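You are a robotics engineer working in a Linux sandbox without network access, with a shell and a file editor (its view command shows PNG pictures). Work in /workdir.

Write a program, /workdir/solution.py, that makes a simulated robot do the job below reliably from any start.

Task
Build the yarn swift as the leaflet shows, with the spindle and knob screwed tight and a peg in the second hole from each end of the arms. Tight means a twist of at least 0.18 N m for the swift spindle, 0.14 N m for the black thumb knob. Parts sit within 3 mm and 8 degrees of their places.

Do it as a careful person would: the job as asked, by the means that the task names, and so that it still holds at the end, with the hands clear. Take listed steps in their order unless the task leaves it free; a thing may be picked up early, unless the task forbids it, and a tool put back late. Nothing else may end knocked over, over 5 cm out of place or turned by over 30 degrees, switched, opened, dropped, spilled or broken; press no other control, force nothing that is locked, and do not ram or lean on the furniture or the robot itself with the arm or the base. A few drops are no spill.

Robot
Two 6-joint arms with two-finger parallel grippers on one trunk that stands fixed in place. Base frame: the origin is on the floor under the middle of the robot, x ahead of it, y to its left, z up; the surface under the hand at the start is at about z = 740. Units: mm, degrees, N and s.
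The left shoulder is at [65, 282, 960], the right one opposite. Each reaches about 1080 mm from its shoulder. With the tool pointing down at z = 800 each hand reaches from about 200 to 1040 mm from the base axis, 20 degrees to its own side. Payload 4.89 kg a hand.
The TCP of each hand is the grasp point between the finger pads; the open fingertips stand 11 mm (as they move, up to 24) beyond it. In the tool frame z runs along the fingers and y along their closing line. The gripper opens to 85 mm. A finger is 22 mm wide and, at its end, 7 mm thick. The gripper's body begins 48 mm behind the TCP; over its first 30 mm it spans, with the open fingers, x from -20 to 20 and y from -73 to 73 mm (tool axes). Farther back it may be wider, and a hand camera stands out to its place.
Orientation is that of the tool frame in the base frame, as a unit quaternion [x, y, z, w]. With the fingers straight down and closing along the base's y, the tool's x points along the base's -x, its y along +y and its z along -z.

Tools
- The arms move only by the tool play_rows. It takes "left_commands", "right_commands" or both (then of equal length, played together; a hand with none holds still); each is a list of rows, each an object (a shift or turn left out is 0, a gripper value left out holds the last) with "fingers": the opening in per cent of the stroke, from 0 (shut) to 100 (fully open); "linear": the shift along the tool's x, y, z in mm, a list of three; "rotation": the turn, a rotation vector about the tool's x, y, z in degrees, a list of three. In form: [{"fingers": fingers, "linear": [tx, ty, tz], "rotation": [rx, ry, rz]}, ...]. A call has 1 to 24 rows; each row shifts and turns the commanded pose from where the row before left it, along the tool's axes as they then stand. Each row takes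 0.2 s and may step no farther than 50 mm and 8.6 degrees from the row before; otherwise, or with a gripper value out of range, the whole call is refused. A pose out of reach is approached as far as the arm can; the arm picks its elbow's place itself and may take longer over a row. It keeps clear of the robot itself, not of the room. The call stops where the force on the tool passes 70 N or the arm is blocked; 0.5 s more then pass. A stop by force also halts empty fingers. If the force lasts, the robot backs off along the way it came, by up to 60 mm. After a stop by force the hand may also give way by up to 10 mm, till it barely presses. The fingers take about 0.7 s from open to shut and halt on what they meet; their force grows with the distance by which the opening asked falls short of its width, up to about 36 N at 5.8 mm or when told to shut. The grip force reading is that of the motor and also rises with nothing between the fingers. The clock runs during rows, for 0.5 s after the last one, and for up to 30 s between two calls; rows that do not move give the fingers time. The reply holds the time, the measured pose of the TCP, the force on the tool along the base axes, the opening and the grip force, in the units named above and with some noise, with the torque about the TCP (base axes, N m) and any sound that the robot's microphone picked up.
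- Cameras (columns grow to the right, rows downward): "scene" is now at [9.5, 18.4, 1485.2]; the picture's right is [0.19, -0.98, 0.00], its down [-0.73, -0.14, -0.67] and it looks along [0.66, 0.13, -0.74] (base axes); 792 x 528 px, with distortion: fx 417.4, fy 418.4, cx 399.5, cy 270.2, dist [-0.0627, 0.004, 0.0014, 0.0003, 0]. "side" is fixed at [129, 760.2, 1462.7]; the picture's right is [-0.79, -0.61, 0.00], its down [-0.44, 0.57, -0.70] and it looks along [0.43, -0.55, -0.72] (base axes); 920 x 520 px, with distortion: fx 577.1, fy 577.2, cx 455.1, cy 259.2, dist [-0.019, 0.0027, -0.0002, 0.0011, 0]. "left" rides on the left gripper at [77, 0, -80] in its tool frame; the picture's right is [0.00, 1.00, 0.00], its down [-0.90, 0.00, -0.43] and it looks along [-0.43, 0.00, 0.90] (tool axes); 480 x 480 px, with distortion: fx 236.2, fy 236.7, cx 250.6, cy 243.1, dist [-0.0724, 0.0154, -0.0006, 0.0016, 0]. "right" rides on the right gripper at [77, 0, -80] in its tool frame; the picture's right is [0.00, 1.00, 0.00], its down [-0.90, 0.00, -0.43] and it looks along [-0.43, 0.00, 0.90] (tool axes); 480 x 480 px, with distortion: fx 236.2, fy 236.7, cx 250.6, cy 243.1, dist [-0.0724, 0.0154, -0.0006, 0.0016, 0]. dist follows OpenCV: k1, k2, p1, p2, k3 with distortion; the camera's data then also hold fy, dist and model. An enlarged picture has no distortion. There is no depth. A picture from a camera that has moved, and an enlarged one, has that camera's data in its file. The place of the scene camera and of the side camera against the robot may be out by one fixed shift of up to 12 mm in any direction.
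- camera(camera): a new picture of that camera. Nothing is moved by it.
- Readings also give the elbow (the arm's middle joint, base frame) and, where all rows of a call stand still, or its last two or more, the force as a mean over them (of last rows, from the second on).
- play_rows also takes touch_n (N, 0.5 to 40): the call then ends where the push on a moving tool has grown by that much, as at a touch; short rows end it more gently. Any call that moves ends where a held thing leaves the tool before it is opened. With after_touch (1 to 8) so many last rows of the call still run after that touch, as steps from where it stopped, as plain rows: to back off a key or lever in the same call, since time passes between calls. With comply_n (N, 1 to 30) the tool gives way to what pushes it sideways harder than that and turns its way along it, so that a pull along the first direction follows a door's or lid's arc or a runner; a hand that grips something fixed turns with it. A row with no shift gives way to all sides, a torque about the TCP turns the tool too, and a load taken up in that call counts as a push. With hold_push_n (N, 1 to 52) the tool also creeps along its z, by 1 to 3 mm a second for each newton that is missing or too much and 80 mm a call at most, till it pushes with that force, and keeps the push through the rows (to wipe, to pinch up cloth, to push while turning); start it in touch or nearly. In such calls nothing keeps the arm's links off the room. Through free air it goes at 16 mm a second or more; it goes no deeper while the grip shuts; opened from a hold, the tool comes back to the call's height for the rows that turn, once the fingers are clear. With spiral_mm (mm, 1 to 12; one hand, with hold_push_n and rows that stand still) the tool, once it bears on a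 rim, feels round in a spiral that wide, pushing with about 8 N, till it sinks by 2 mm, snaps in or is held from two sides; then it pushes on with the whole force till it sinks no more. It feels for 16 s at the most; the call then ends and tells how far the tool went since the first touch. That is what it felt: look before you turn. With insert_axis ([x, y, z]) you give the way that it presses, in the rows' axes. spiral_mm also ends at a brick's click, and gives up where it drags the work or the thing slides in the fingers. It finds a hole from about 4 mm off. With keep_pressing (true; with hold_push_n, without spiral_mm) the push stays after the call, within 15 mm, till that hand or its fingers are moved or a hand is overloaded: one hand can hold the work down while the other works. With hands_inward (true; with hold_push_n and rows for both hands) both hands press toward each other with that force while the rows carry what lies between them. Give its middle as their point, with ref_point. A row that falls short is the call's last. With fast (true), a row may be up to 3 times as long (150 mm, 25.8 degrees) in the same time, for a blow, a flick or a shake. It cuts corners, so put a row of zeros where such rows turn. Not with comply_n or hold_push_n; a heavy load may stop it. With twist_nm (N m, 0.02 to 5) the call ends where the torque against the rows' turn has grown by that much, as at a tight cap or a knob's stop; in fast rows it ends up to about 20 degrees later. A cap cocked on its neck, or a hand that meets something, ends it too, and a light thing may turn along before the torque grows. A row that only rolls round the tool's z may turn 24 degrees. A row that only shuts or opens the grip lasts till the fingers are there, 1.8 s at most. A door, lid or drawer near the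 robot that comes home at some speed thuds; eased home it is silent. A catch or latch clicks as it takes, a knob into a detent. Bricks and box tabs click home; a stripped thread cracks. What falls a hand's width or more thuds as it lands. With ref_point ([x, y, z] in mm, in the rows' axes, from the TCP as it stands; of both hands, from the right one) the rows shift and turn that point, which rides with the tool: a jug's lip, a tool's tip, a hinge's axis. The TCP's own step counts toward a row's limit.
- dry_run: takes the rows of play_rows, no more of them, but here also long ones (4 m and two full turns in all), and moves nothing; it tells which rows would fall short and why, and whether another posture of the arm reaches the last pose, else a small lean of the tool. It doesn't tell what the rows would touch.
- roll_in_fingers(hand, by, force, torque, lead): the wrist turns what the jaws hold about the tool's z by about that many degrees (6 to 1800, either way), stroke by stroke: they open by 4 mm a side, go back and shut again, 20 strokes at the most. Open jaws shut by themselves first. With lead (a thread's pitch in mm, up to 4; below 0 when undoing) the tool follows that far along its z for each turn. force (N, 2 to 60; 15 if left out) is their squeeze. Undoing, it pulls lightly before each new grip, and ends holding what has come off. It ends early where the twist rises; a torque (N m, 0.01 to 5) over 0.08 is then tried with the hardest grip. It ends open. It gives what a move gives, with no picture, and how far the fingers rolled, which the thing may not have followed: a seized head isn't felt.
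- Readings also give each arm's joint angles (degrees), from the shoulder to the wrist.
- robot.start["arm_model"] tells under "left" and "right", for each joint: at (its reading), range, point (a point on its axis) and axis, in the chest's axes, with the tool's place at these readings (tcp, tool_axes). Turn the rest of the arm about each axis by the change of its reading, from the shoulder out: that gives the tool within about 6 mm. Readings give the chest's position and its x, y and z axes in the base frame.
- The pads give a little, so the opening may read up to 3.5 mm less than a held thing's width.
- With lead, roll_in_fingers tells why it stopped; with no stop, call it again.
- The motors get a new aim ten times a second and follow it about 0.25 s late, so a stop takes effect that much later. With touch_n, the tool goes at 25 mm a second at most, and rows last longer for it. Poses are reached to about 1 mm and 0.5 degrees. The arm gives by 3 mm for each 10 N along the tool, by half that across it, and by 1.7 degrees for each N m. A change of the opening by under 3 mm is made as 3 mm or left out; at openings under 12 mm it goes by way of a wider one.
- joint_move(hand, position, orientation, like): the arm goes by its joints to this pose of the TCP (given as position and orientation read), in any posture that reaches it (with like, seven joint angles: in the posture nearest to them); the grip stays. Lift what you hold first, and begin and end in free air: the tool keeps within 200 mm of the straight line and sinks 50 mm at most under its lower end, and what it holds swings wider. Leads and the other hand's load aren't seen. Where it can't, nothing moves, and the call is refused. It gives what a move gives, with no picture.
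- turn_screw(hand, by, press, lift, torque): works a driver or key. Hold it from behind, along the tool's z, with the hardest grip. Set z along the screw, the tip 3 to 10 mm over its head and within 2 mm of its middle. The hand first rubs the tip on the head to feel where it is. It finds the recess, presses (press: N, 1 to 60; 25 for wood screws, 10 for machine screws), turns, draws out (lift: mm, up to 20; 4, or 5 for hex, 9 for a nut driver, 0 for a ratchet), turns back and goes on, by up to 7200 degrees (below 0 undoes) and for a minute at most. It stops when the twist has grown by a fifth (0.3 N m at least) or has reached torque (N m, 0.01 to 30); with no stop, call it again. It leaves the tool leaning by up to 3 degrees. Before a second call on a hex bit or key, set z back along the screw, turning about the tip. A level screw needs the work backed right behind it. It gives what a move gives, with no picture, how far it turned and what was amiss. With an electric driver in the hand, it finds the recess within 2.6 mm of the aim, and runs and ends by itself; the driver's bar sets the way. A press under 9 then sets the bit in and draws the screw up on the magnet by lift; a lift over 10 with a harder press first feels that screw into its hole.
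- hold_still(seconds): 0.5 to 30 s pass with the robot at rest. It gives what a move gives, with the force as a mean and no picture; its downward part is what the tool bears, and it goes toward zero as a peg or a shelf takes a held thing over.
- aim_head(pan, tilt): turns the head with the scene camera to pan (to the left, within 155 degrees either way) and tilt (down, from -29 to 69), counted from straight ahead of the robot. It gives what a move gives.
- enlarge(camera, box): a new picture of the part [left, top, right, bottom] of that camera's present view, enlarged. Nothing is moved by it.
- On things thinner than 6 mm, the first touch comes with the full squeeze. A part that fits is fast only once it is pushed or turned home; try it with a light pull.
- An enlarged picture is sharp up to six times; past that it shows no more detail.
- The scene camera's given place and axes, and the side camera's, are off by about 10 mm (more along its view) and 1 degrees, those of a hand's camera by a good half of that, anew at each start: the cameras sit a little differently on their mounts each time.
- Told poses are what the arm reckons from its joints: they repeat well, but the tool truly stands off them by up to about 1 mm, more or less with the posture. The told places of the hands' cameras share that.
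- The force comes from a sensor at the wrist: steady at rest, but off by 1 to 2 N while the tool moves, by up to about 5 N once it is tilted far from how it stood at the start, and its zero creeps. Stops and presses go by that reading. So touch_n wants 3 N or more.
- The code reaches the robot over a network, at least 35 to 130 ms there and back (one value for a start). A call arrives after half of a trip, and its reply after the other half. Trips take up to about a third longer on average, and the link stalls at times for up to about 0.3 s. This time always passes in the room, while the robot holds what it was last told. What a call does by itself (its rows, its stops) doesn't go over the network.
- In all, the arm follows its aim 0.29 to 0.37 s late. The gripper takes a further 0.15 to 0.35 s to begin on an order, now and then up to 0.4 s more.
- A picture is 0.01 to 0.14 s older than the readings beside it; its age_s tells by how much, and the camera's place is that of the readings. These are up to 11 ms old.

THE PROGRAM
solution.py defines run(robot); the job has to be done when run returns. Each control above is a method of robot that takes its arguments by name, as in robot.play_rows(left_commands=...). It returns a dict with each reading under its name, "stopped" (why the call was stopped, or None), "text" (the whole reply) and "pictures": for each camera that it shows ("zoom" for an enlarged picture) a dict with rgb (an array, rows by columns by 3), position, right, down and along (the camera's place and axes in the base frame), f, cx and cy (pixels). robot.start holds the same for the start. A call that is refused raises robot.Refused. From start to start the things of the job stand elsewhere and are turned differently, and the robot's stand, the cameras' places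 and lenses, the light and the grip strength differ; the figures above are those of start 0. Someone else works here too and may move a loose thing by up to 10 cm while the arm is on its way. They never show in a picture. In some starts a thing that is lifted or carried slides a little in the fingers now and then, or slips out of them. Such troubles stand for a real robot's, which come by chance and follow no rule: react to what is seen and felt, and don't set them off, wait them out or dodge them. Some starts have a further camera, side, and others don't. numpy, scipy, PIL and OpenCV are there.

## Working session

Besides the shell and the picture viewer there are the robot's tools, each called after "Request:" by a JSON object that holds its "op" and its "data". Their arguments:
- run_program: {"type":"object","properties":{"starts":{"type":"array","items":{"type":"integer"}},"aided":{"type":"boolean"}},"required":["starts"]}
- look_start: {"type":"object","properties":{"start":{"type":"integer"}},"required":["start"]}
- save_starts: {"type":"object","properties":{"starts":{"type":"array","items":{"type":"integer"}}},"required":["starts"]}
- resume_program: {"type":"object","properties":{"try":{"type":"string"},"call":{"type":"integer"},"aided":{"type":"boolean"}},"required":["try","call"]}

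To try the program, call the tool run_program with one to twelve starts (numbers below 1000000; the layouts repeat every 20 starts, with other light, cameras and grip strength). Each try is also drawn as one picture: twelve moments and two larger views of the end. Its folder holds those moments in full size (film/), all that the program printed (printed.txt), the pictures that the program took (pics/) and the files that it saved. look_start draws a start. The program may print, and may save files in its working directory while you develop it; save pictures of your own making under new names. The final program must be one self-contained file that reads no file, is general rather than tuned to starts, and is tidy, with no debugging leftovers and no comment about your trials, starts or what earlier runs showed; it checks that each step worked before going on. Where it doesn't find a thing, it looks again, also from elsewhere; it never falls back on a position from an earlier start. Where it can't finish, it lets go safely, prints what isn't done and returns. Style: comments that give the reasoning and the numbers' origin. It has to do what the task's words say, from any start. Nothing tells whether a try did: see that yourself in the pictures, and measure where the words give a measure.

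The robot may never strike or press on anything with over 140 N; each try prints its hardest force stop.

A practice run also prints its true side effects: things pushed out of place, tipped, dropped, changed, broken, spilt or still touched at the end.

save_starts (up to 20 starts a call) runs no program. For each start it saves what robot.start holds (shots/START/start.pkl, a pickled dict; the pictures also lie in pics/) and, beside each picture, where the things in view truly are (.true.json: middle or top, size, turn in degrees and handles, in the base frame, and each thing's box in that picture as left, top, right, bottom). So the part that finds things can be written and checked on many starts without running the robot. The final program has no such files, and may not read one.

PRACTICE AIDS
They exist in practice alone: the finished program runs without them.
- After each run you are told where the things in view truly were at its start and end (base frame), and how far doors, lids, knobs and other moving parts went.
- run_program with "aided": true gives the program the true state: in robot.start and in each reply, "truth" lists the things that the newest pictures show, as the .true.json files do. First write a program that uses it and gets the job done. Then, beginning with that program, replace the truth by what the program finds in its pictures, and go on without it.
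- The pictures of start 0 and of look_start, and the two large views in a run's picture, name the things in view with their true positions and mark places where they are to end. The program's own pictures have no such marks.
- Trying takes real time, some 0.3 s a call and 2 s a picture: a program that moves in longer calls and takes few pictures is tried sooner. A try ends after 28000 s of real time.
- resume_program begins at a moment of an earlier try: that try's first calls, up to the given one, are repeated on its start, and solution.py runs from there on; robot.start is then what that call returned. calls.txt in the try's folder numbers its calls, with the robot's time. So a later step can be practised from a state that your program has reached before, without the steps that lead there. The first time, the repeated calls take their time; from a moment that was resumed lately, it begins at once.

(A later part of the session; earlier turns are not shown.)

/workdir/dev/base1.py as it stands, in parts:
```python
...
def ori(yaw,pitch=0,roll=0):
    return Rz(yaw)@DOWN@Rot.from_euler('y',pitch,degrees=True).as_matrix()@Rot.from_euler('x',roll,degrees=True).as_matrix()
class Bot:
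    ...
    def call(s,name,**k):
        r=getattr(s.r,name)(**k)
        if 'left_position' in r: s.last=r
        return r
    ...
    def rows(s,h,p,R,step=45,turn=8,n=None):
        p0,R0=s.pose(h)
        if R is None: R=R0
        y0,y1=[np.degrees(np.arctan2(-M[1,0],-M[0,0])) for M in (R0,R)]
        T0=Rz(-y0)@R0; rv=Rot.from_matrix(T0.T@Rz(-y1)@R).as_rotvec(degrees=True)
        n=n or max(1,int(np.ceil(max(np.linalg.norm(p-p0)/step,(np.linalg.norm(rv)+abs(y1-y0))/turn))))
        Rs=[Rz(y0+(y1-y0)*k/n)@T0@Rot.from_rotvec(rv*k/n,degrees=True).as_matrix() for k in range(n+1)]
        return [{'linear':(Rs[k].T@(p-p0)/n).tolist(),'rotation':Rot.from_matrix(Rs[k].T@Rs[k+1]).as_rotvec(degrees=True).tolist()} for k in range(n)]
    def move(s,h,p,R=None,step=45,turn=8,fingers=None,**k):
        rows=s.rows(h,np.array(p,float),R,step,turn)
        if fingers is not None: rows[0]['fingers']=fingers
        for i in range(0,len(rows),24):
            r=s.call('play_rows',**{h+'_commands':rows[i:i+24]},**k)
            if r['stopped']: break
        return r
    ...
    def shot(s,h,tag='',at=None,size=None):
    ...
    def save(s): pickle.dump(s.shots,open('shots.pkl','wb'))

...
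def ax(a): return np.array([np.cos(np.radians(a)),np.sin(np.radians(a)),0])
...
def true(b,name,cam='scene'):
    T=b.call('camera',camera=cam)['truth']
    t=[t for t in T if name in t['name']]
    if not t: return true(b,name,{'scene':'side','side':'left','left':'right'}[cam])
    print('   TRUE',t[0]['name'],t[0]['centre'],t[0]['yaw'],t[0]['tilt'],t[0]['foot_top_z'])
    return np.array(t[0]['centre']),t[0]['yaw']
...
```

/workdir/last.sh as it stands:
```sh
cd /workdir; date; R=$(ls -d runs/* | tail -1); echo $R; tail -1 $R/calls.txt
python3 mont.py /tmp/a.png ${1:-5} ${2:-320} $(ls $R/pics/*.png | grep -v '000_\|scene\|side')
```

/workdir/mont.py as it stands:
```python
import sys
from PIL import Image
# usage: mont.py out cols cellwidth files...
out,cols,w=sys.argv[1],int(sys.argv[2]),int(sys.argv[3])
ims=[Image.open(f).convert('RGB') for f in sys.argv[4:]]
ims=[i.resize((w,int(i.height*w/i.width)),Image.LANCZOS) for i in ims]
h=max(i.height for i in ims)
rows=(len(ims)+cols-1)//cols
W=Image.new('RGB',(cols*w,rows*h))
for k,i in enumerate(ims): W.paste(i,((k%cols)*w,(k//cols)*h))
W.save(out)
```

```bash
bash /workdir/last.sh 5 320; cd /workdir; head -75 $(ls -d runs/* | tail -1)/printed.txt | grep -v 'TRUE notched.* -135' | cut -c1-130
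```

```text
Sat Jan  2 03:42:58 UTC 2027
runs/010_start4
135 215.3 s camera
hold t 152.5 p [451.7  71.1 773.8] yaw -45.03 zax [ 17.01 -17.11] F [-0.1, 0.7, -0.2] T [-0.23, 0.12, -0.07] w 39.9 g 36.9 
free yaw 99.6 z 791.1 Fz -2.3 T [0.15, 0.03, 0.01] 
grip yaw 99.6 z 791.3 Fz 0.0 T [0.0, 0.42, 0.01] 
turn yaw 96.8 z 791.3 Fz -0.8 T [0.07, 0.3, 0.25] 
turn yaw 93.9 z 790.9 Fz -1.7 T [0.02, 0.36, 0.21] 
turn yaw 91.2 z 790.9 Fz -1.3 T [-0.01, 0.05, 0.28] 
turn yaw 88.0 z 791.1 Fz -0.5 T [0.06, 0.32, 0.36] 
turn yaw 85.0 z 791.1 Fz -1.2 T [0.07, -0.03, 0.31] 
turn yaw 82.3 z 791.2 Fz -0.9 T [0.11, 0.31, 0.38] 
turn yaw 79.2 z 791.1 Fz -1.2 T [0.14, 0.12, 0.35] 
turn yaw 76.2 z 791.1 Fz -1.5 T [0.25, -0.08, 0.35] 
turn yaw 73.3 z 791.1 Fz -0.8 T [0.04, -0.14, 0.36] 
turn yaw 70.4 z 791.1 Fz -0.7 T [0.19, 0.25, 0.48] 
turn yaw 67.3 z 791.2 Fz -1.0 T [0.11, 0.12, 0.6] 
turn yaw 64.5 z 791.2 Fz -0.3 T [0.22, 0.32, 0.65] 
turn yaw 61.5 z 791.1 Fz -0.9 T [0.13, 0.01, 0.51] 
turn yaw 58.4 z 791.1 Fz -0.4 T [0.13, 0.0, 0.35] 
   TRUE swift spindle [540.0, -20.0, 796.0] -126.0 0 [742.0, 850.0]
   TRUE notched swift foot [540.0, -20.0, 752.0] -136.0 0 [740.0, 764.0]
back yaw 60.4 z 791.0 Fz -0.8 T [0.15, 0.06, -0.16] 
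back yaw 63.2 z 791.0 Fz -1.1 T [0.04, -0.07, -0.17] 
back yaw 66.4 z 791.0 Fz -1.1 T [0.13, 0.23, 0.12] 
back yaw 69.4 z 791.0 Fz -0.9 T [0.15, -0.05, -0.2] 
back yaw 72.1 z 791.0 Fz -1.6 T [0.2, 0.08, -0.4] 
back yaw 74.5 z 790.9 Fz -0.8 T [0.16, 0.0, -0.48] 
back yaw 77.9 z 790.8 Fz -1.3 T [0.2, -0.18, -0.35] 
back yaw 80.9 z 790.8 Fz -1.6 T [0.05, 0.32, -0.25] 
back yaw 84.0 z 791.0 Fz -1.4 T [0.21, 0.21, -0.18] 
   TRUE swift spindle [541.0, -18.0, 796.0] -114.0 0 [742.0, 850.0]
twist yaw 80.4 z 791.0 Fz -1.3 T [0.22, 0.5, 0.03] ['stopped in row 4 (right hand): the torque grew by the amount']
 yaw 80.5 z 791.0 Fz -1.3 T [0.2, 0.21, 0.11] 
   TRUE swift spindle [540.0, -19.0, 796.0] -115.0 0 [742.0, 850.0]
   TRUE notched swift foot [540.0, -19.0, 752.0] -136.0 0 [740.0, 764.0]
   TRUE wooden spacer [471.0, -400.0, 757.0] 170.0 0 [746.0, 768.0]
grip spacer t 209.1 p [ 470.5 -399.9  780. ] yaw 0.11 zax [-0.    0.34] F [0.5, 0.3, 0.8] T [-0.04, 0.08, 0.01] w 34.0 g 36.9 
   TRUE notched swift foot [540.0, -19.0, 752.0] -136.0 0 [740.0, 764.0]
   TRUE wooden spacer [541.0, -19.0, 868.0] 170.0 0 [857.0, 879.0]
Traceback (most recent call last):
  File "solution.py", line 133, in run
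    pickdisc(b,name,d,hh,depth); putdisc(b,name,d,hh,depth,seat)
                                 ~~~~~~~^^^^^^^^^^^^^^^^^^^^^^^^
  File "solution.py", line 100, in putdisc
    b.move(h,np.r_[p[:2],930],ori(yaw)); b.move(h,p+Z*8,ori(yaw)); c,_=true(b,name); b.shot(h,name,c,70)
                                                                                     ~~~~~~^^^^^^^^^^^^^
  File "solution.py", line 45, in shot
    q=A.T@(np.array(at)-C); K=s.r.start['pictures'][h]
                              ~~~~~~~~~~~~~~~~~~~~~^^^
KeyError: 'right'
```

View /tmp/a.png

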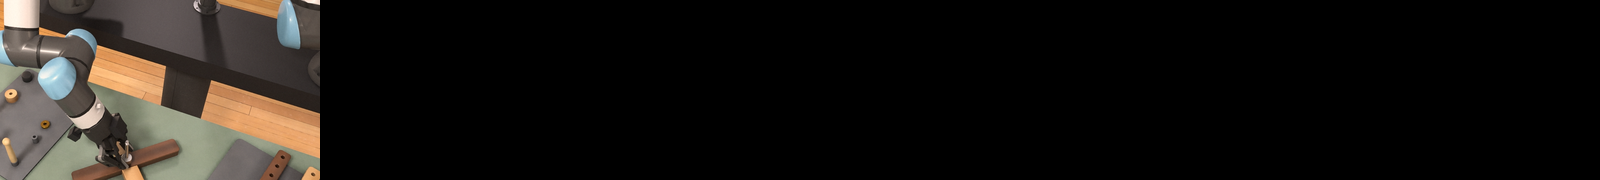

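```bash
cd /workdir
cat > /tmp/t.py <<'E'
import json,glob,numpy as np
for s in range(20):
    seen={}
    for f in glob.glob(f'shots/{s}/pics/*.true.json'):
        for t in json.load(open(f))['things']: seen[(t['name'],tuple(t['centre']))]=t
    T=list(seen.values()); P=[np.array(t['centre'][:2]) for t in T if 'peg' in t['name']]
    D=[t for t in T if any(k in t['name'] for k in('spacer','ring','washer','knob'))]
    B=sorted([t for t in T if 'board' in t['name']],key=lambda t:t['centre'][1])
    o=''
    for t in sorted(D,key=lambda t:t['name']):
        c=np.array(t['centre'][:2])
        o+=' %s(%d,%d) peg%3d gap%3d t%2d|'%(t['name'].split()[-1][:4],*c,min(np.linalg.norm(c-p) for p in P),min(np.linalg.norm(c-np.array(u['centre'][:2]))-u['size'][0]/2-t['size'][0]/2 for u in D if u is not t),t['tilt'])
    print(s,o,[tuple(int(v) for v in b['centre'][:2]) for b in B])
E
python3 /tmp/t.py
cd dev; sed -i "s/K=s.r.start\['pictures'\]\[h\]/K=dict(f=236.2,cx=250.6,cy=243.1)/" base1.py
cat > c1.py <<'E'
import time
def both(b,pl,Rl,pr,Rr):
    n=max(len(b.rows('left',np.array(pl,float),Rl)),len(b.rows('right',np.array(pr,float),Rr)))
    b.call('play_rows',left_commands=b.rows('left',np.array(pl,float),Rl,n=n),right_commands=b.rows('right',np.array(pr,float),Rr,n=n))
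def run(robot):
    b=Bot(robot); t0=time.time(); T={}
    def note(L):
        for t in L: T[(t['name'],tuple(t['centre']))]=t
    def get(n): return [t for t in T.values() if n in t['name']]
    note(robot.start['truth'])
    both(b,[620,300,1180],ori(0),[590,-200,1180],ori(0))
    for h in ('left','right'):
        b.shot(h,'survey'); note(b.shots[-1]['truth'])
    hole=np.array(get('notched')[0]['centre'])
    home={'left':[520,420,1050],'right':[520,-400,1050]}
    b.move('right',home['right'],ori(0))
    for h,sg in (('left',-1),('right',1)):
        for yaw,pitch,off,z in [(0,0,(60,0),200),(0,20,(90,70),130),(0,-20,(30,-70),160),(50*sg,0,(50,0),130),(100*sg,0,(50,0),130),(-40*sg,0,(50,0),130)]:
            R=ori(yaw,pitch); b.move(h,hole-R@np.array([off[0],off[1],z]),R); b.shot(h,'cal',hole,70)
        b.move(h,home[h],ori(0))
    print('real',time.time()-t0,b.last['t'])
    h='left'
    for n in ('notched','cross','pale','dark'):
        t=get(n)[0]; c=np.array(t['centre']); yaw=(t['yaw']+90)%180-90
        R=ori(yaw)
        b.move(h,c+ax(yaw)*20+ax(yaw+90)*70+Z*230,R); b.shot(h,n)
        b.move(h,c+ax(yaw)*36+Z*110,R); b.shot(h,n)
    b.move(h,home[h],ori(0))
    h='right'
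    B=min(get('board'),key=lambda t:t['centre'][1]); c=np.array(B['centre'])
    b.move(h,c+[10,0,290],ori(0)); b.shot(h,'board')
    for n,d in (('spacer',34),('ring',42),('washer',24),('knob',30)):
        c=np.array(get(n)[0]['centre'])
        b.move(h,c+[30,80,160],ori(0)); b.shot(h,n,c,90)
        b.move(h,c+[0,0,140],ori(0)); b.shot(h,n,c,90)
    for n in ('spindle','peg'):
        c=np.array(get(n)[0]['centre'])
        b.move(h,c+[30,80,110],ori(0)); b.shot(h,n,c,110)
        b.move(h,c+[0,0,100],ori(0)); b.shot(h,n,c,110)
    print('real',time.time()-t0,b.last['t'])
    b.shots.append(dict(tag='truth',T=list(T.values()))); b.save()
E
cat base1.py c1.py > ../solution.py
```

```text
0  knob(541,-257) peg191 gap 30 t 0| wash(552,-313) peg189 gap 30 t23| ring(613,-129) peg171 gap 40 t 0| spac(540,-159) peg213 gap 40 t 0| [(692, -180), (695, 428)]
1  knob(440,-289) peg191 gap 55 t 0| wash(519,-264) peg112 gap 55 t 0| ring(432,-114) peg255 gap 78 t15| spac(548,-101) peg163 gap 78 t 0| [(595, -200), (600, 437)]
2  knob(520,-285) peg180 gap 58 t17| wash(499,-87) peg224 gap 73 t 0| ring(498,-193) peg187 gap 58 t 0| spac(613,-92) peg138 gap 85 t 0| [(641, -142), (627, 509)]
3  knob(433,-292) peg178 gap 58 t 0| wash(399,-214) peg185 gap 58 t 0| ring(382,-31) peg260 gap150 t 0| spac(509,-174) peg 78 gap 88 t 0| [(544, -124), (528, 494)]
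4  knob(389,-401) peg158 gap 50 t 0| wash(517,-267) peg134 gap 98 t 0| ring(390,-301) peg192 gap 64 t 0| spac(471,-400) peg 76 gap 50 t 0| [(525, -332), (529, 298)]
5  knob(484,-275) peg153 gap101 t 0| wash(689,-334) peg 92 gap186 t 0| ring(460,-70) peg245 gap 69 t16| spac(532,-150) peg145 gap 69 t 0| [(595, -180), (595, 440)]
6  knob(434,-272) peg197 gap 71 t 0| wash(435,-173) peg237 gap 66 t 0| ring(525,-215) peg140 gap 66 t 0| spac(426,-376) peg210 gap 72 t 0| [(589, -238), (589, 384)]
7  knob(616,-381) peg 46 gap111 t 0| wash(426,-409) peg204 gap 48 t17| ring(424,-282) peg250 gap 94 t11| spac(491,-452) peg141 gap 48 t 0| [(595, -350), (595, 290)]
8  knob(518,-318) peg156 gap 47 t 0| wash(561,-257) peg129 gap 46 t 0| ring(488,-225) peg208 gap 46 t 0| spac(576,-383) peg116 gap 55 t11| [(638, -246), (645, 390)]
9  knob(482,-245) peg199 gap110 t25| wash(479,-21) peg291 gap 80 t 0| ring(678,-29) peg102 gap126 t11| spac(537,-114) peg188 gap 80 t 0| [(647, -159), (649, 497)]
10  knob(579,-447) peg202 gap 50 t18| wash(650,-477) peg140 gap 50 t19| ring(707,-320) peg127 gap 31 t 0| spac(704,-251) peg157 gap 31 t 0| [(745, -350), (729, 312)]
11  knob(608,-211) peg143 gap 45 t 0| wash(593,-282) peg177 gap 45 t 0| ring(592,-63) peg211 gap 24 t 0| spac(596,-125) peg173 gap 24 t 0| [(725, -123), (745, 490)]
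12  knob(719,-479) peg 55 gap131 t16| wash(547,-460) peg186 gap 29 t 0| ring(633,-297) peg160 gap 87 t 0| spac(572,-407) peg159 gap 29 t 0| [(695, -350), (682, 288)]
13  knob(538,-456) peg145 gap 67 t 0| wash(576,-217) peg192 gap106 t 0| ring(482,-320) peg224 gap106 t15| spac(612,-389) peg 76 gap 67 t 0| [(645, -350), (626, 291)]
14  knob(531,-343) peg100 gap 23 t 0| wash(423,-261) peg216 gap 66 t 0| ring(554,-133) peg161 gap150 t 0| spac(476,-340) peg154 gap 23 t 0| [(595, -250), (598, 392)]
15  knob(589,-267) peg 91 gap100 t 0| wash(514,-125) peg223 gap 44 t 0| ring(611,-70) peg158 gap 78 t11| spac(481,-191) peg216 gap 44 t20| [(645, -200), (630, 429)]
16  knob(467,-375) peg170 gap 68 t22| wash(694,-383) peg 60 gap200 t 0| ring(630,-118) peg 98 gap205 t11| spac(446,-277) peg190 gap 68 t 0| [(595, -250), (601, 388)]
17  knob(668,-383) peg 84 gap119 t13| wash(547,-300) peg184 gap 43 t 0| ring(531,-143) peg269 gap 67 t14| spac(580,-236) peg174 gap 43 t 0| [(695, -250), (684, 364)]
18  knob(605,-332) peg 94 gap 63 t13| wash(565,-251) peg117 gap 51 t 0| ring(483,-230) peg202 gap 51 t15| spac(601,-159) peg140 gap 69 t 0| [(645, -200), (631, 433)]
19  knob(479,-267) peg201 gap 76 t18| wash(737,-332) peg 61 gap147 t 0| ring(552,-169) peg166 gap 42 t 0| spac(585,-242) peg100 gap 42 t 0| [(645, -200), (626, 443)]
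```

Request:
{"op": "run_program", "data": {"starts": [20,21,22,25,28,30,31,33,36,38], "aided": true}}

```text
start 20: the program ran to its end; ended at 83 s after 73 calls; force stops 0; side effects: none; picture: runs/011_start20/film.png
truly, at the start (base frame, mm): notched swift foot middle [701.0, 131.0, 752.0], turned 49.0 degrees; swift cross foot middle [693.0, 348.0, 758.0], turned -2.0 degrees; wooden spacer middle [540.0, -159.0, 757.0], turned -29.0 degrees; nylon bearing ring middle [613.0, -129.0, 750.0], turned -13.0 degrees; brass washer middle [552.0, -313.0, 748.0], turned -84.0 degrees; pale swift arm middle [663.0, 550.0, 755.0], turned -25.0 degrees; dark swift arm middle [693.0, 401.0, 755.0], turned 179.0 degrees; yarn peg middle [803.0, -98.0, 800.0], turned -86.0 degrees; yarn peg middle [807.0, -173.0, 800.0], turned -86.0 degrees; yarn peg middle [812.0, -248.0, 800.0], turned -86.0 degrees; yarn peg middle [732.0, -253.0, 800.0], turned -86.0 degrees; swift spindle middle [723.0, -103.0, 801.0], turned -86.0 degrees; black thumb knob middle [541.0, -257.0, 756.0], turned 25.0 degrees; parts board middle [692.0, -180.0, 754.0], turned -86.0 degrees; parts board middle [695.0, 428.0, 743.0], turned -92.0 degrees; leaflet middle [1001.0, 183.0, 873.0], turned -88.0 degrees
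truly, at the end (base frame, mm): notched swift foot middle [701.0, 131.0, 752.0], turned 49.0 degrees; swift cross foot middle [693.0, 348.0, 758.0], turned -2.0 degrees; wooden spacer middle [540.0, -159.0, 757.0], turned -29.0 degrees; nylon bearing ring middle [613.0, -129.0, 750.0], turned -13.0 degrees; brass washer middle [552.0, -313.0, 748.0], turned -84.0 degrees; pale swift arm middle [663.0, 550.0, 755.0], turned -25.0 degrees; dark swift arm middle [693.0, 401.0, 755.0], turned 179.0 degrees; yarn peg middle [803.0, -98.0, 800.0], turned -86.0 degrees; yarn peg middle [807.0, -173.0, 800.0], turned -86.0 degrees; yarn peg middle [812.0, -248.0, 800.0], turned -86.0 degrees; yarn peg middle [732.0, -253.0, 800.0], turned -86.0 degrees; swift spindle middle [723.0, -103.0, 801.0], turned -86.0 degrees; black thumb knob middle [541.0, -257.0, 756.0], turned 25.0 degrees; parts board middle [692.0, -180.0, 754.0], turned -86.0 degrees; leaflet middle [1001.0, 183.0, 873.0], turned -88.0 degrees; parts board middle [695.0, 428.0, 743.0], turned -92.0 degrees
real 55.488707304000854 42.8
real 112.46089220046997 82.8

start 21: the program ran to its end; ended at 86 s after 73 calls; force stops 0; side effects: none; picture: runs/011_start21/film.png
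truly, at the start (base frame, mm): notched swift foot middle [605.0, 14.0, 752.0], turned 178.0 degrees; swift cross foot middle [600.0, 310.0, 757.0], turned 174.0 degrees; wooden spacer middle [548.0, -101.0, 757.0], turned -37.0 degrees; nylon bearing ring middle [432.0, -114.0, 750.0], turned -121.0 degrees; brass washer middle [519.0, -264.0, 750.0], turned 104.0 degrees; pale swift arm middle [603.0, 517.0, 755.0], turned -2.0 degrees; dark swift arm middle [600.0, 437.0, 755.0], turned -2.0 degrees; yarn peg middle [710.0, -124.0, 800.0], turned -89.0 degrees; yarn peg middle [710.0, -199.0, 800.0], turned -89.0 degrees; yarn peg middle [711.0, -274.0, 800.0], turned -89.0 degrees; yarn peg middle [631.0, -275.0, 800.0], turned -89.0 degrees; swift spindle middle [630.0, -125.0, 801.0], turned -89.0 degrees; black thumb knob middle [439.0, -289.0, 756.0], turned 107.0 degrees; leaflet middle [929.0, 280.0, 873.0], turned -97.0 degrees; parts board middle [595.0, -201.0, 754.0], turned -89.0 degrees; parts board middle [600.0, 437.0, 743.0], turned -92.0 degrees
truly, at the end (base frame, mm): notched swift foot middle [605.0, 14.0, 752.0], turned 178.0 degrees; swift cross foot middle [600.0, 310.0, 757.0], turned 174.0 degrees; wooden spacer middle [548.0, -101.0, 757.0], turned -37.0 degrees; nylon bearing ring middle [432.0, -114.0, 750.0], turned -121.0 degrees; brass washer middle [519.0, -264.0, 750.0], turned 104.0 degrees; pale swift arm middle [603.0, 517.0, 755.0], turned -2.0 degrees; dark swift arm middle [600.0, 437.0, 755.0], turned -2.0 degrees; yarn peg middle [710.0, -124.0, 800.0], turned -89.0 degrees; yarn peg middle [710.0, -199.0, 800.0], turned -89.0 degrees; yarn peg middle [711.0, -274.0, 800.0], turned -89.0 degrees; yarn peg middle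 [631.0, -275.0, 800.0], turned -89.0 degrees; swift spindle middle [630.0, -125.0, 801.0], turned -89.0 degrees; black thumb knob middle [439.0, -289.0, 756.0], turned 107.0 degrees; parts board middle [595.0, -201.0, 754.0], turned -89.0 degrees; parts board middle [600.0, 437.0, 743.0], turned -92.0 degrees
real 58.27622079849243 44.6
real 114.35420393943787 85.7

start 22: the program ran to its end; ended at 85 s after 73 calls; force stops 0; side effects: none; picture: runs/011_start22/film.png
truly, at the start (base frame, mm): notched swift foot middle [676.0, 159.0, 752.0], turned -84.0 degrees; swift cross foot middle [616.0, 430.0, 758.0], turned -8.0 degrees; wooden spacer middle [613.0, -92.0, 757.0], turned -7.0 degrees; nylon bearing ring middle [498.0, -193.0, 750.0], turned -27.0 degrees; brass washer middle [499.0, -87.0, 750.0], turned -78.0 degrees; pale swift arm middle [638.0, 588.0, 755.0], turned -8.0 degrees; dark swift arm middle [627.0, 509.0, 755.0], turned -8.0 degrees; yarn peg middle [746.0, -54.0, 800.0], turned -83.0 degrees; yarn peg middle [756.0, -128.0, 800.0], turned -83.0 degrees; yarn peg middle [765.0, -202.0, 800.0], turned -83.0 degrees; yarn peg middle [685.0, -212.0, 800.0], turned -83.0 degrees; swift spindle middle [667.0, -63.0, 801.0], turned -83.0 degrees; black thumb knob middle [520.0, -285.0, 754.0], turned -168.0 degrees; parts board middle [641.0, -142.0, 754.0], turned -83.0 degrees; parts board middle [627.0, 509.0, 743.0], turned -98.0 degrees; leaflet middle [969.0, 258.0, 873.0], turned -80.0 degrees
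truly, at the end (base frame, mm): notched swift foot middle [676.0, 159.0, 752.0], turned -84.0 degrees; swift cross foot middle [616.0, 430.0, 758.0], turned -8.0 degrees; wooden spacer middle [613.0, -92.0, 757.0], turned -7.0 degrees; nylon bearing ring middle [498.0, -193.0, 750.0], turned -27.0 degrees; brass washer middle [499.0, -87.0, 750.0], turned -78.0 degrees; pale swift arm middle [638.0, 588.0, 755.0], turned -8.0 degrees; dark swift arm middle [627.0, 509.0, 755.0], turned -8.0 degrees; yarn peg middle [746.0, -54.0, 800.0], turned -83.0 degrees; yarn peg middle [756.0, -128.0, 800.0], turned -83.0 degrees; yarn peg middle [765.0, -202.0, 800.0], turned -83.0 degrees; yarn peg middle [685.0, -212.0, 800.0], turned -83.0 degrees; swift spindle middle [667.0, -63.0, 801.0], turned -83.0 degrees; black thumb knob middle [520.0, -285.0, 754.0], turned -168.0 degrees; parts board middle [641.0, -142.0, 754.0], turned -83.0 degrees; parts board middle [627.0, 509.0, 743.0], turned -98.0 degrees; leaflet middle [969.0, 258.0, 873.0], turned -80.0 degrees
real 58.80843210220337 43.0
real 120.31042766571045 84.9

start 25: the program ran to its end; ended at 86 s after 73 calls; force stops 0; side effects: none; picture: runs/011_start25/film.png
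truly, at the start (base frame, mm): notched swift foot middle [617.0, 134.0, 752.0], turned 81.0 degrees; swift cross foot middle [595.0, 360.0, 758.0], turned 0.0 degrees; wooden spacer middle [532.0, -150.0, 757.0], turned 73.0 degrees; nylon bearing ring middle [460.0, -70.0, 750.0], turned -19.0 degrees; brass washer middle [689.0, -334.0, 744.0], turned 40.0 degrees; pale swift arm middle [595.0, 520.0, 755.0], turned 0.0 degrees; dark swift arm middle [595.0, 440.0, 755.0], turned 0.0 degrees; yarn peg middle [704.0, -96.0, 800.0], turned -85.0 degrees; yarn peg middle [710.0, -171.0, 800.0], turned -85.0 degrees; yarn peg middle [716.0, -246.0, 800.0], turned -85.0 degrees; yarn peg middle [636.0, -252.0, 800.0], turned -85.0 degrees; swift spindle middle [624.0, -103.0, 801.0], turned -85.0 degrees; black thumb knob middle [484.0, -275.0, 756.0], turned 170.0 degrees; leaflet middle [911.0, 191.0, 873.0], turned -91.0 degrees; parts board middle [595.0, 440.0, 743.0], turned -90.0 degrees; parts board middle [595.0, -180.0, 754.0], turned -85.0 degrees
truly, at the end (base frame, mm): notched swift foot middle [617.0, 134.0, 752.0], turned 81.0 degrees; swift cross foot middle [595.0, 360.0, 758.0], turned 0.0 degrees; wooden spacer middle [532.0, -150.0, 757.0], turned 73.0 degrees; nylon bearing ring middle [460.0, -70.0, 750.0], turned -19.0 degrees; brass washer middle [689.0, -334.0, 744.0], turned 40.0 degrees; pale swift arm middle [595.0, 520.0, 755.0], turned 0.0 degrees; dark swift arm middle [595.0, 440.0, 755.0], turned 0.0 degrees; yarn peg middle [704.0, -96.0, 800.0], turned -85.0 degrees; yarn peg middle [710.0, -171.0, 800.0], turned -85.0 degrees; yarn peg middle [716.0, -246.0, 800.0], turned -85.0 degrees; yarn peg middle [636.0, -252.0,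 800.0], turned -85.0 degrees; swift spindle middle [624.0, -103.0, 801.0], turned -85.0 degrees; black thumb knob middle [484.0, -275.0, 756.0], turned 170.0 degrees; parts board middle [595.0, -180.0, 754.0], turned -85.0 degrees; parts board middle [595.0, 440.0, 743.0], turned -90.0 degrees; leaflet middle [911.0, 191.0, 873.0], turned -91.0 degrees
real 58.35658526420593 42.7
real 118.75172901153564 86.2

start 28: the program ran to its end; ended at 86 s after 73 calls; force stops 0; side effects: none; picture: runs/011_start28/film.png
truly, at the start (base frame, mm): notched swift foot middle [649.0, 153.0, 752.0], turned -145.0 degrees; swift cross foot middle [645.0, 310.0, 758.0], turned 0.0 degrees; wooden spacer middle [576.0, -383.0, 754.0], turned 105.0 degrees; nylon bearing ring middle [488.0, -225.0, 750.0], turned 44.0 degrees; brass washer middle [561.0, -257.0, 750.0], turned -13.0 degrees; pale swift arm middle [621.0, 524.0, 754.0], turned -14.0 degrees; dark swift arm middle [645.0, 390.0, 755.0], turned 0.0 degrees; yarn peg middle [751.0, -168.0, 800.0], turned -89.0 degrees; yarn peg middle [753.0, -243.0, 800.0], turned -89.0 degrees; yarn peg middle [754.0, -318.0, 800.0], turned -89.0 degrees; yarn peg middle [674.0, -320.0, 800.0], turned -89.0 degrees; swift spindle middle [671.0, -170.0, 801.0], turned -89.0 degrees; black thumb knob middle [518.0, -318.0, 756.0], turned -25.0 degrees; parts board middle [638.0, -246.0, 754.0], turned -89.0 degrees; parts board middle [645.0, 390.0, 743.0], turned -90.0 degrees; leaflet middle [958.0, 215.0, 873.0], turned -89.0 degrees
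truly, at the end (base frame, mm): notched swift foot middle [649.0, 153.0, 752.0], turned -145.0 degrees; swift cross foot middle [645.0, 310.0, 758.0], turned 0.0 degrees; wooden spacer middle [576.0, -383.0, 754.0], turned 105.0 degrees; nylon bearing ring middle [488.0, -225.0, 750.0], turned 44.0 degrees; brass washer middle [561.0, -257.0, 750.0], turned -13.0 degrees; pale swift arm middle [621.0, 524.0, 754.0], turned -14.0 degrees; dark swift arm middle [645.0, 390.0, 755.0], turned 0.0 degrees; yarn peg middle [751.0, -168.0, 800.0], turned -89.0 degrees; yarn peg middle [753.0, -243.0, 800.0], turned -89.0 degrees; yarn peg middle [754.0, -318.0, 800.0], turned -89.0 degrees; yarn peg middle [674.0, -320.0, 800.0], turned -89.0 degrees; swift spindle middle [671.0, -170.0, 801.0], turned -89.0 degrees; black thumb knob middle [518.0, -318.0, 756.0], turned -25.0 degrees; parts board middle [638.0, -246.0, 754.0], turned -89.0 degrees; parts board middle [645.0, 390.0, 743.0], turned -90.0 degrees; leaflet middle [958.0, 215.0, 873.0], turned -89.0 degrees
real 56.70259881019592 43.0
real 116.4265820980072 85.5

start 30: the program ran to its end; ended at 89 s after 73 calls; force stops 0; side effects: none; picture: runs/011_start30/film.png
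truly, at the start (base frame, mm): notched swift foot middle [779.0, -111.0, 752.0], turned 23.0 degrees; swift cross foot middle [773.0, 190.0, 756.0], turned 5.0 degrees; wooden spacer middle [704.0, -251.0, 757.0], turned -138.0 degrees; nylon bearing ring middle [707.0, -320.0, 750.0], turned 77.0 degrees; brass washer middle [650.0, -477.0, 748.0], turned 163.0 degrees; pale swift arm middle [720.0, 391.0, 755.0], turned 6.0 degrees; dark swift arm middle [729.0, 312.0, 755.0], turned 6.0 degrees; yarn peg middle [860.0, -275.0, 800.0], turned -90.0 degrees; yarn peg middle [860.0, -350.0, 800.0], turned -90.0 degrees; yarn peg middle [860.0, -425.0, 800.0], turned -90.0 degrees; yarn peg middle [780.0, -425.0, 800.0], turned -90.0 degrees; swift spindle middle [780.0, -275.0, 801.0], turned -90.0 degrees; black thumb knob middle [579.0, -447.0, 754.0], turned 137.0 degrees; parts board middle [745.0, -350.0, 754.0], turned -90.0 degrees; parts board middle [729.0, 312.0, 743.0], turned -84.0 degrees
truly, at the end (base frame, mm): notched swift foot middle [779.0, -111.0, 752.0], turned 23.0 degrees; swift cross foot middle [773.0, 190.0, 756.0], turned 5.0 degrees; wooden spacer middle [704.0, -251.0, 757.0], turned -138.0 degrees; nylon bearing ring middle [707.0, -320.0, 750.0], turned 77.0 degrees; brass washer middle [650.0, -477.0, 748.0], turned 163.0 degrees; pale swift arm middle [720.0, 391.0, 755.0], turned 6.0 degrees; dark swift arm middle [729.0, 312.0, 755.0], turned 6.0 degrees; yarn peg middle [860.0, -275.0, 800.0], turned -90.0 degrees; yarn peg middle [860.0, -350.0, 800.0], turned -90.0 degrees; yarn peg middle [860.0, -425.0, 800.0], turned -90.0 degrees; yarn peg middle [780.0, -425.0, 800.0], turned -90.0 degrees; swift spindle middle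 [780.0, -275.0, 801.0], turned -90.0 degrees; black thumb knob middle [579.0, -447.0, 754.0], turned 137.0 degrees; parts board middle [745.0, -350.0, 754.0], turned -90.0 degrees; parts board middle [729.0, 312.0, 743.0], turned -84.0 degrees
real 54.192251682281494 40.8
real 119.75661706924438 88.5

start 31: the program ran to its end; ended at 77 s after 73 calls; force stops 0; side effects: none; picture: runs/011_start31/film.png
truly, at the start (base frame, mm): notched swift foot middle [726.0, 231.0, 752.0], turned -4.0 degrees; swift cross foot middle [759.0, 365.0, 757.0], turned 157.0 degrees; wooden spacer middle [596.0, -125.0, 757.0], turned -164.0 degrees; nylon bearing ring middle [592.0, -63.0, 750.0], turned -12.0 degrees; brass washer middle [593.0, -282.0, 744.0], turned 98.0 degrees; pale swift arm middle [760.0, 623.0, 753.0], turned 6.0 degrees; dark swift arm middle [745.0, 490.0, 755.0], turned 0.0 degrees; yarn peg middle [849.0, -63.0, 800.0], turned -97.0 degrees; yarn peg middle [839.0, -138.0, 800.0], turned -97.0 degrees; yarn peg middle [830.0, -212.0, 800.0], turned -97.0 degrees; yarn peg middle [751.0, -202.0, 800.0], turned -97.0 degrees; swift spindle middle [769.0, -53.0, 801.0], turned -97.0 degrees; black thumb knob middle [608.0, -211.0, 756.0], turned -3.0 degrees; parts board middle [725.0, -123.0, 754.0], turned -97.0 degrees; parts board middle [745.0, 490.0, 743.0], turned -90.0 degrees
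truly, at the end (base frame, mm): notched swift foot middle [726.0, 231.0, 752.0], turned -4.0 degrees; swift cross foot middle [759.0, 365.0, 757.0], turned 157.0 degrees; wooden spacer middle [596.0, -125.0, 757.0], turned -164.0 degrees; nylon bearing ring middle [592.0, -63.0, 750.0], turned -12.0 degrees; brass washer middle [593.0, -282.0, 744.0], turned 98.0 degrees; pale swift arm middle [760.0, 623.0, 753.0], turned 6.0 degrees; dark swift arm middle [745.0, 490.0, 755.0], turned 0.0 degrees; yarn peg middle [849.0, -63.0, 800.0], turned -97.0 degrees; yarn peg middle [839.0, -138.0, 800.0], turned -97.0 degrees; yarn peg middle [830.0, -212.0, 800.0], turned -97.0 degrees; yarn peg middle [751.0, -202.0, 800.0], turned -97.0 degrees; swift spindle middle [769.0, -53.0, 801.0], turned -97.0 degrees; black thumb knob middle [608.0, -211.0, 756.0], turned -3.0 degrees; parts board middle [725.0, -123.0, 754.0], turned -97.0 degrees; parts board middle [745.0, 490.0, 743.0], turned -90.0 degrees; leaflet middle [1052.0, 289.0, 873.0], turned -87.0 degrees
real 50.213966846466064 36.8
real 109.52194023132324 76.7

start 33: the program ran to its end; ended at 84 s after 73 calls; force stops 0; side effects: none; picture: runs/011_start33/film.png
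truly, at the start (base frame, mm): notched swift foot middle [669.0, -61.0, 752.0], turned 96.0 degrees; swift cross foot middle [589.0, 188.0, 758.0], turned 11.0 degrees; wooden spacer middle [612.0, -389.0, 757.0], turned 164.0 degrees; nylon bearing ring middle [482.0, -320.0, 749.0], turned 122.0 degrees; brass washer middle [576.0, -217.0, 744.0], turned -102.0 degrees; pale swift arm middle [675.0, 423.0, 753.0], turned 2.0 degrees; dark swift arm middle [626.0, 291.0, 755.0], turned -2.0 degrees; yarn peg middle [760.0, -275.0, 800.0], turned -90.0 degrees; yarn peg middle [760.0, -350.0, 800.0], turned -90.0 degrees; yarn peg middle [760.0, -425.0, 800.0], turned -90.0 degrees; yarn peg middle [680.0, -425.0, 800.0], turned -90.0 degrees; swift spindle middle [680.0, -275.0, 801.0], turned -90.0 degrees; black thumb knob middle [538.0, -456.0, 756.0], turned 39.0 degrees; parts board middle [645.0, -350.0, 754.0], turned -90.0 degrees; parts board middle [626.0, 291.0, 743.0], turned -92.0 degrees; leaflet middle [962.0, 76.0, 873.0], turned -92.0 degrees
truly, at the end (base frame, mm): notched swift foot middle [669.0, -61.0, 752.0], turned 96.0 degrees; swift cross foot middle [589.0, 188.0, 758.0], turned 11.0 degrees; wooden spacer middle [612.0, -389.0, 757.0], turned 164.0 degrees; nylon bearing ring middle [482.0, -320.0, 749.0], turned 122.0 degrees; brass washer middle [576.0, -217.0, 744.0], turned -102.0 degrees; pale swift arm middle [675.0, 423.0, 753.0], turned 2.0 degrees; dark swift arm middle [626.0, 291.0, 755.0], turned -2.0 degrees; yarn peg middle [760.0, -275.0, 800.0], turned -90.0 degrees; yarn peg middle [760.0, -350.0, 800.0], turned -90.0 degrees; yarn peg middle [760.0, -425.0, 800.0], turned -90.0 degrees; yarn peg middle [680.0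, -425.0, 800.0], turned -90.0 degrees; swift spindle middle [680.0, -275.0, 801.0], turned -90.0 degrees; black thumb knob middle [538.0, -456.0, 756.0], turned 39.0 degrees; parts board middle [645.0, -350.0, 754.0], turned -90.0 degrees; parts board middle [626.0, 291.0, 743.0], turned -92.0 degrees; leaflet middle [962.0, 76.0, 873.0], turned -92.0 degrees
real 57.71625542640686 43.8
real 115.51586580276489 84.0

start 36: the program ran to its end; ended at 77 s after 73 calls; force stops 0; side effects: none; picture: runs/011_start36/film.png
truly, at the start (base frame, mm): notched swift foot middle [596.0, 218.0, 752.0], turned 178.0 degrees; swift cross foot middle [605.0, 308.0, 758.0], turned 3.0 degrees; wooden spacer middle [446.0, -277.0, 757.0], turned 33.0 degrees; nylon bearing ring middle [630.0, -118.0, 748.0], turned -159.0 degrees; brass washer middle [694.0, -383.0, 744.0], turned 109.0 degrees; pale swift arm middle [597.0, 468.0, 755.0], turned 3.0 degrees; dark swift arm middle [601.0, 388.0, 755.0], turned 3.0 degrees; yarn peg middle [710.0, -175.0, 800.0], turned -90.0 degrees; yarn peg middle [710.0, -250.0, 800.0], turned -90.0 degrees; yarn peg middle [710.0, -325.0, 800.0], turned -90.0 degrees; yarn peg middle [630.0, -325.0, 800.0], turned -90.0 degrees; swift spindle middle [630.0, -175.0, 801.0], turned -90.0 degrees; black thumb knob middle [467.0, -375.0, 754.0], turned 79.0 degrees; parts board middle [601.0, 388.0, 743.0], turned -87.0 degrees; parts board middle [595.0, -250.0, 754.0], turned -90.0 degrees; leaflet middle [918.0, 201.0, 873.0], turned -90.0 degrees
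truly, at the end (base frame, mm): notched swift foot middle [596.0, 218.0, 752.0], turned 178.0 degrees; swift cross foot middle [605.0, 308.0, 758.0], turned 3.0 degrees; wooden spacer middle [446.0, -277.0, 757.0], turned 33.0 degrees; nylon bearing ring middle [630.0, -118.0, 748.0], turned -159.0 degrees; brass washer middle [694.0, -383.0, 744.0], turned 109.0 degrees; pale swift arm middle [597.0, 468.0, 755.0], turned 3.0 degrees; dark swift arm middle [601.0, 388.0, 755.0], turned 3.0 degrees; yarn peg middle [710.0, -175.0, 800.0], turned -90.0 degrees; yarn peg middle [710.0, -250.0, 800.0], turned -90.0 degrees; yarn peg middle [710.0, -325.0, 800.0], turned -90.0 degrees; yarn peg middle [630.0, -325.0, 800.0], turned -90.0 degrees; swift spindle middle [630.0, -175.0, 801.0], turned -90.0 degrees; black thumb knob middle [467.0, -375.0, 754.0], turned 79.0 degrees; parts board middle [595.0, -250.0, 754.0], turned -90.0 degrees; parts board middle [601.0, 388.0, 743.0], turned -87.0 degrees; leaflet middle [918.0, 201.0, 873.0], turned -90.0 degrees
real 54.868882179260254 40.8
real 108.47147965431213 76.6

start 38: the program ran to its end; ended at 83 s after 73 calls; force stops 0; side effects: none; picture: runs/011_start38/film.png
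truly, at the start (base frame, mm): notched swift foot middle [653.0, 14.0, 752.0], turned -163.0 degrees; swift cross foot middle [674.0, 309.0, 756.0], turned 4.0 degrees; wooden spacer middle [601.0, -159.0, 757.0], turned 170.0 degrees; nylon bearing ring middle [483.0, -230.0, 750.0], turned 34.0 degrees; brass washer middle [565.0, -251.0, 750.0], turned 173.0 degrees; pale swift arm middle [617.0, 513.0, 755.0], turned 9.0 degrees; dark swift arm middle [630.0, 434.0, 755.0], turned 9.0 degrees; yarn peg middle [760.0, -125.0, 800.0], turned -90.0 degrees; yarn peg middle [760.0, -200.0, 800.0], turned -90.0 degrees; yarn peg middle [760.0, -275.0, 800.0], turned -90.0 degrees; yarn peg middle [680.0, -275.0, 800.0], turned -90.0 degrees; swift spindle middle [680.0, -125.0, 801.0], turned -90.0 degrees; black thumb knob middle [605.0, -332.0, 753.0], turned -104.0 degrees; parts board middle [645.0, -200.0, 754.0], turned -90.0 degrees; parts board middle [630.0, 434.0, 743.0], turned -81.0 degrees
truly, at the end (base frame, mm): notched swift foot middle [653.0, 14.0, 752.0], turned -163.0 degrees; swift cross foot middle [674.0, 309.0, 756.0], turned 4.0 degrees; wooden spacer middle [601.0, -159.0, 757.0], turned 170.0 degrees; nylon bearing ring middle [483.0, -230.0, 750.0], turned 34.0 degrees; brass washer middle [565.0, -251.0, 750.0], turned 173.0 degrees; pale swift arm middle [617.0, 513.0, 755.0], turned 9.0 degrees; dark swift arm middle [630.0, 434.0, 755.0], turned 9.0 degrees; yarn peg middle [760.0, -125.0, 800.0], turned -90.0 degrees; yarn peg middle [760.0, -200.0, 800.0], turned -90.0 degrees; yarn peg middle [760.0, -275.0, 800.0], turned -90.0 degrees; yarn peg middle [680.0, -275.0, 800.0], turned -90.0 degrees; swift spindle middle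 [680.0, -125.0, 801.0], turned -90.0 degrees; black thumb knob middle [605.0, -332.0, 753.0], turned -104.0 degrees; parts board middle [645.0, -200.0, 754.0], turned -90.0 degrees; parts board middle [630.0, 434.0, 743.0], turned -81.0 degrees; leaflet middle [973.0, 214.0, 873.0], turned -83.0 degrees
real 61.514771699905396 45.1
real 117.10296511650085 83.2
```

```bash
cd /workdir; ls -d runs/*; tail -qn1 runs/01[1-9]*/printed.txt runs/02*/printed.txt
```

```text
runs/002_start0
runs/003_start4
runs/004_start4
runs/005_start4
runs/006_start4
runs/007_start4
runs/008_start4
runs/009_start4
runs/010_start4
runs/011_start20
runs/011_start21
runs/011_start22
runs/011_start25
runs/011_start28
runs/011_start30
runs/011_start31
runs/011_start33
runs/011_start36
runs/011_start38
real 112.46089220046997 82.8
real 114.35420393943787 85.7
real 120.31042766571045 84.9
real 118.75172901153564 86.2
real 116.4265820980072 85.5
real 119.75661706924438 88.5
real 109.52194023132324 76.7
real 115.51586580276489 84.0
real 108.47147965431213 76.6
real 117.10296511650085 83.2tail: cannot open 'runs/02*/printed.txt' for reading: No such file or directory
```

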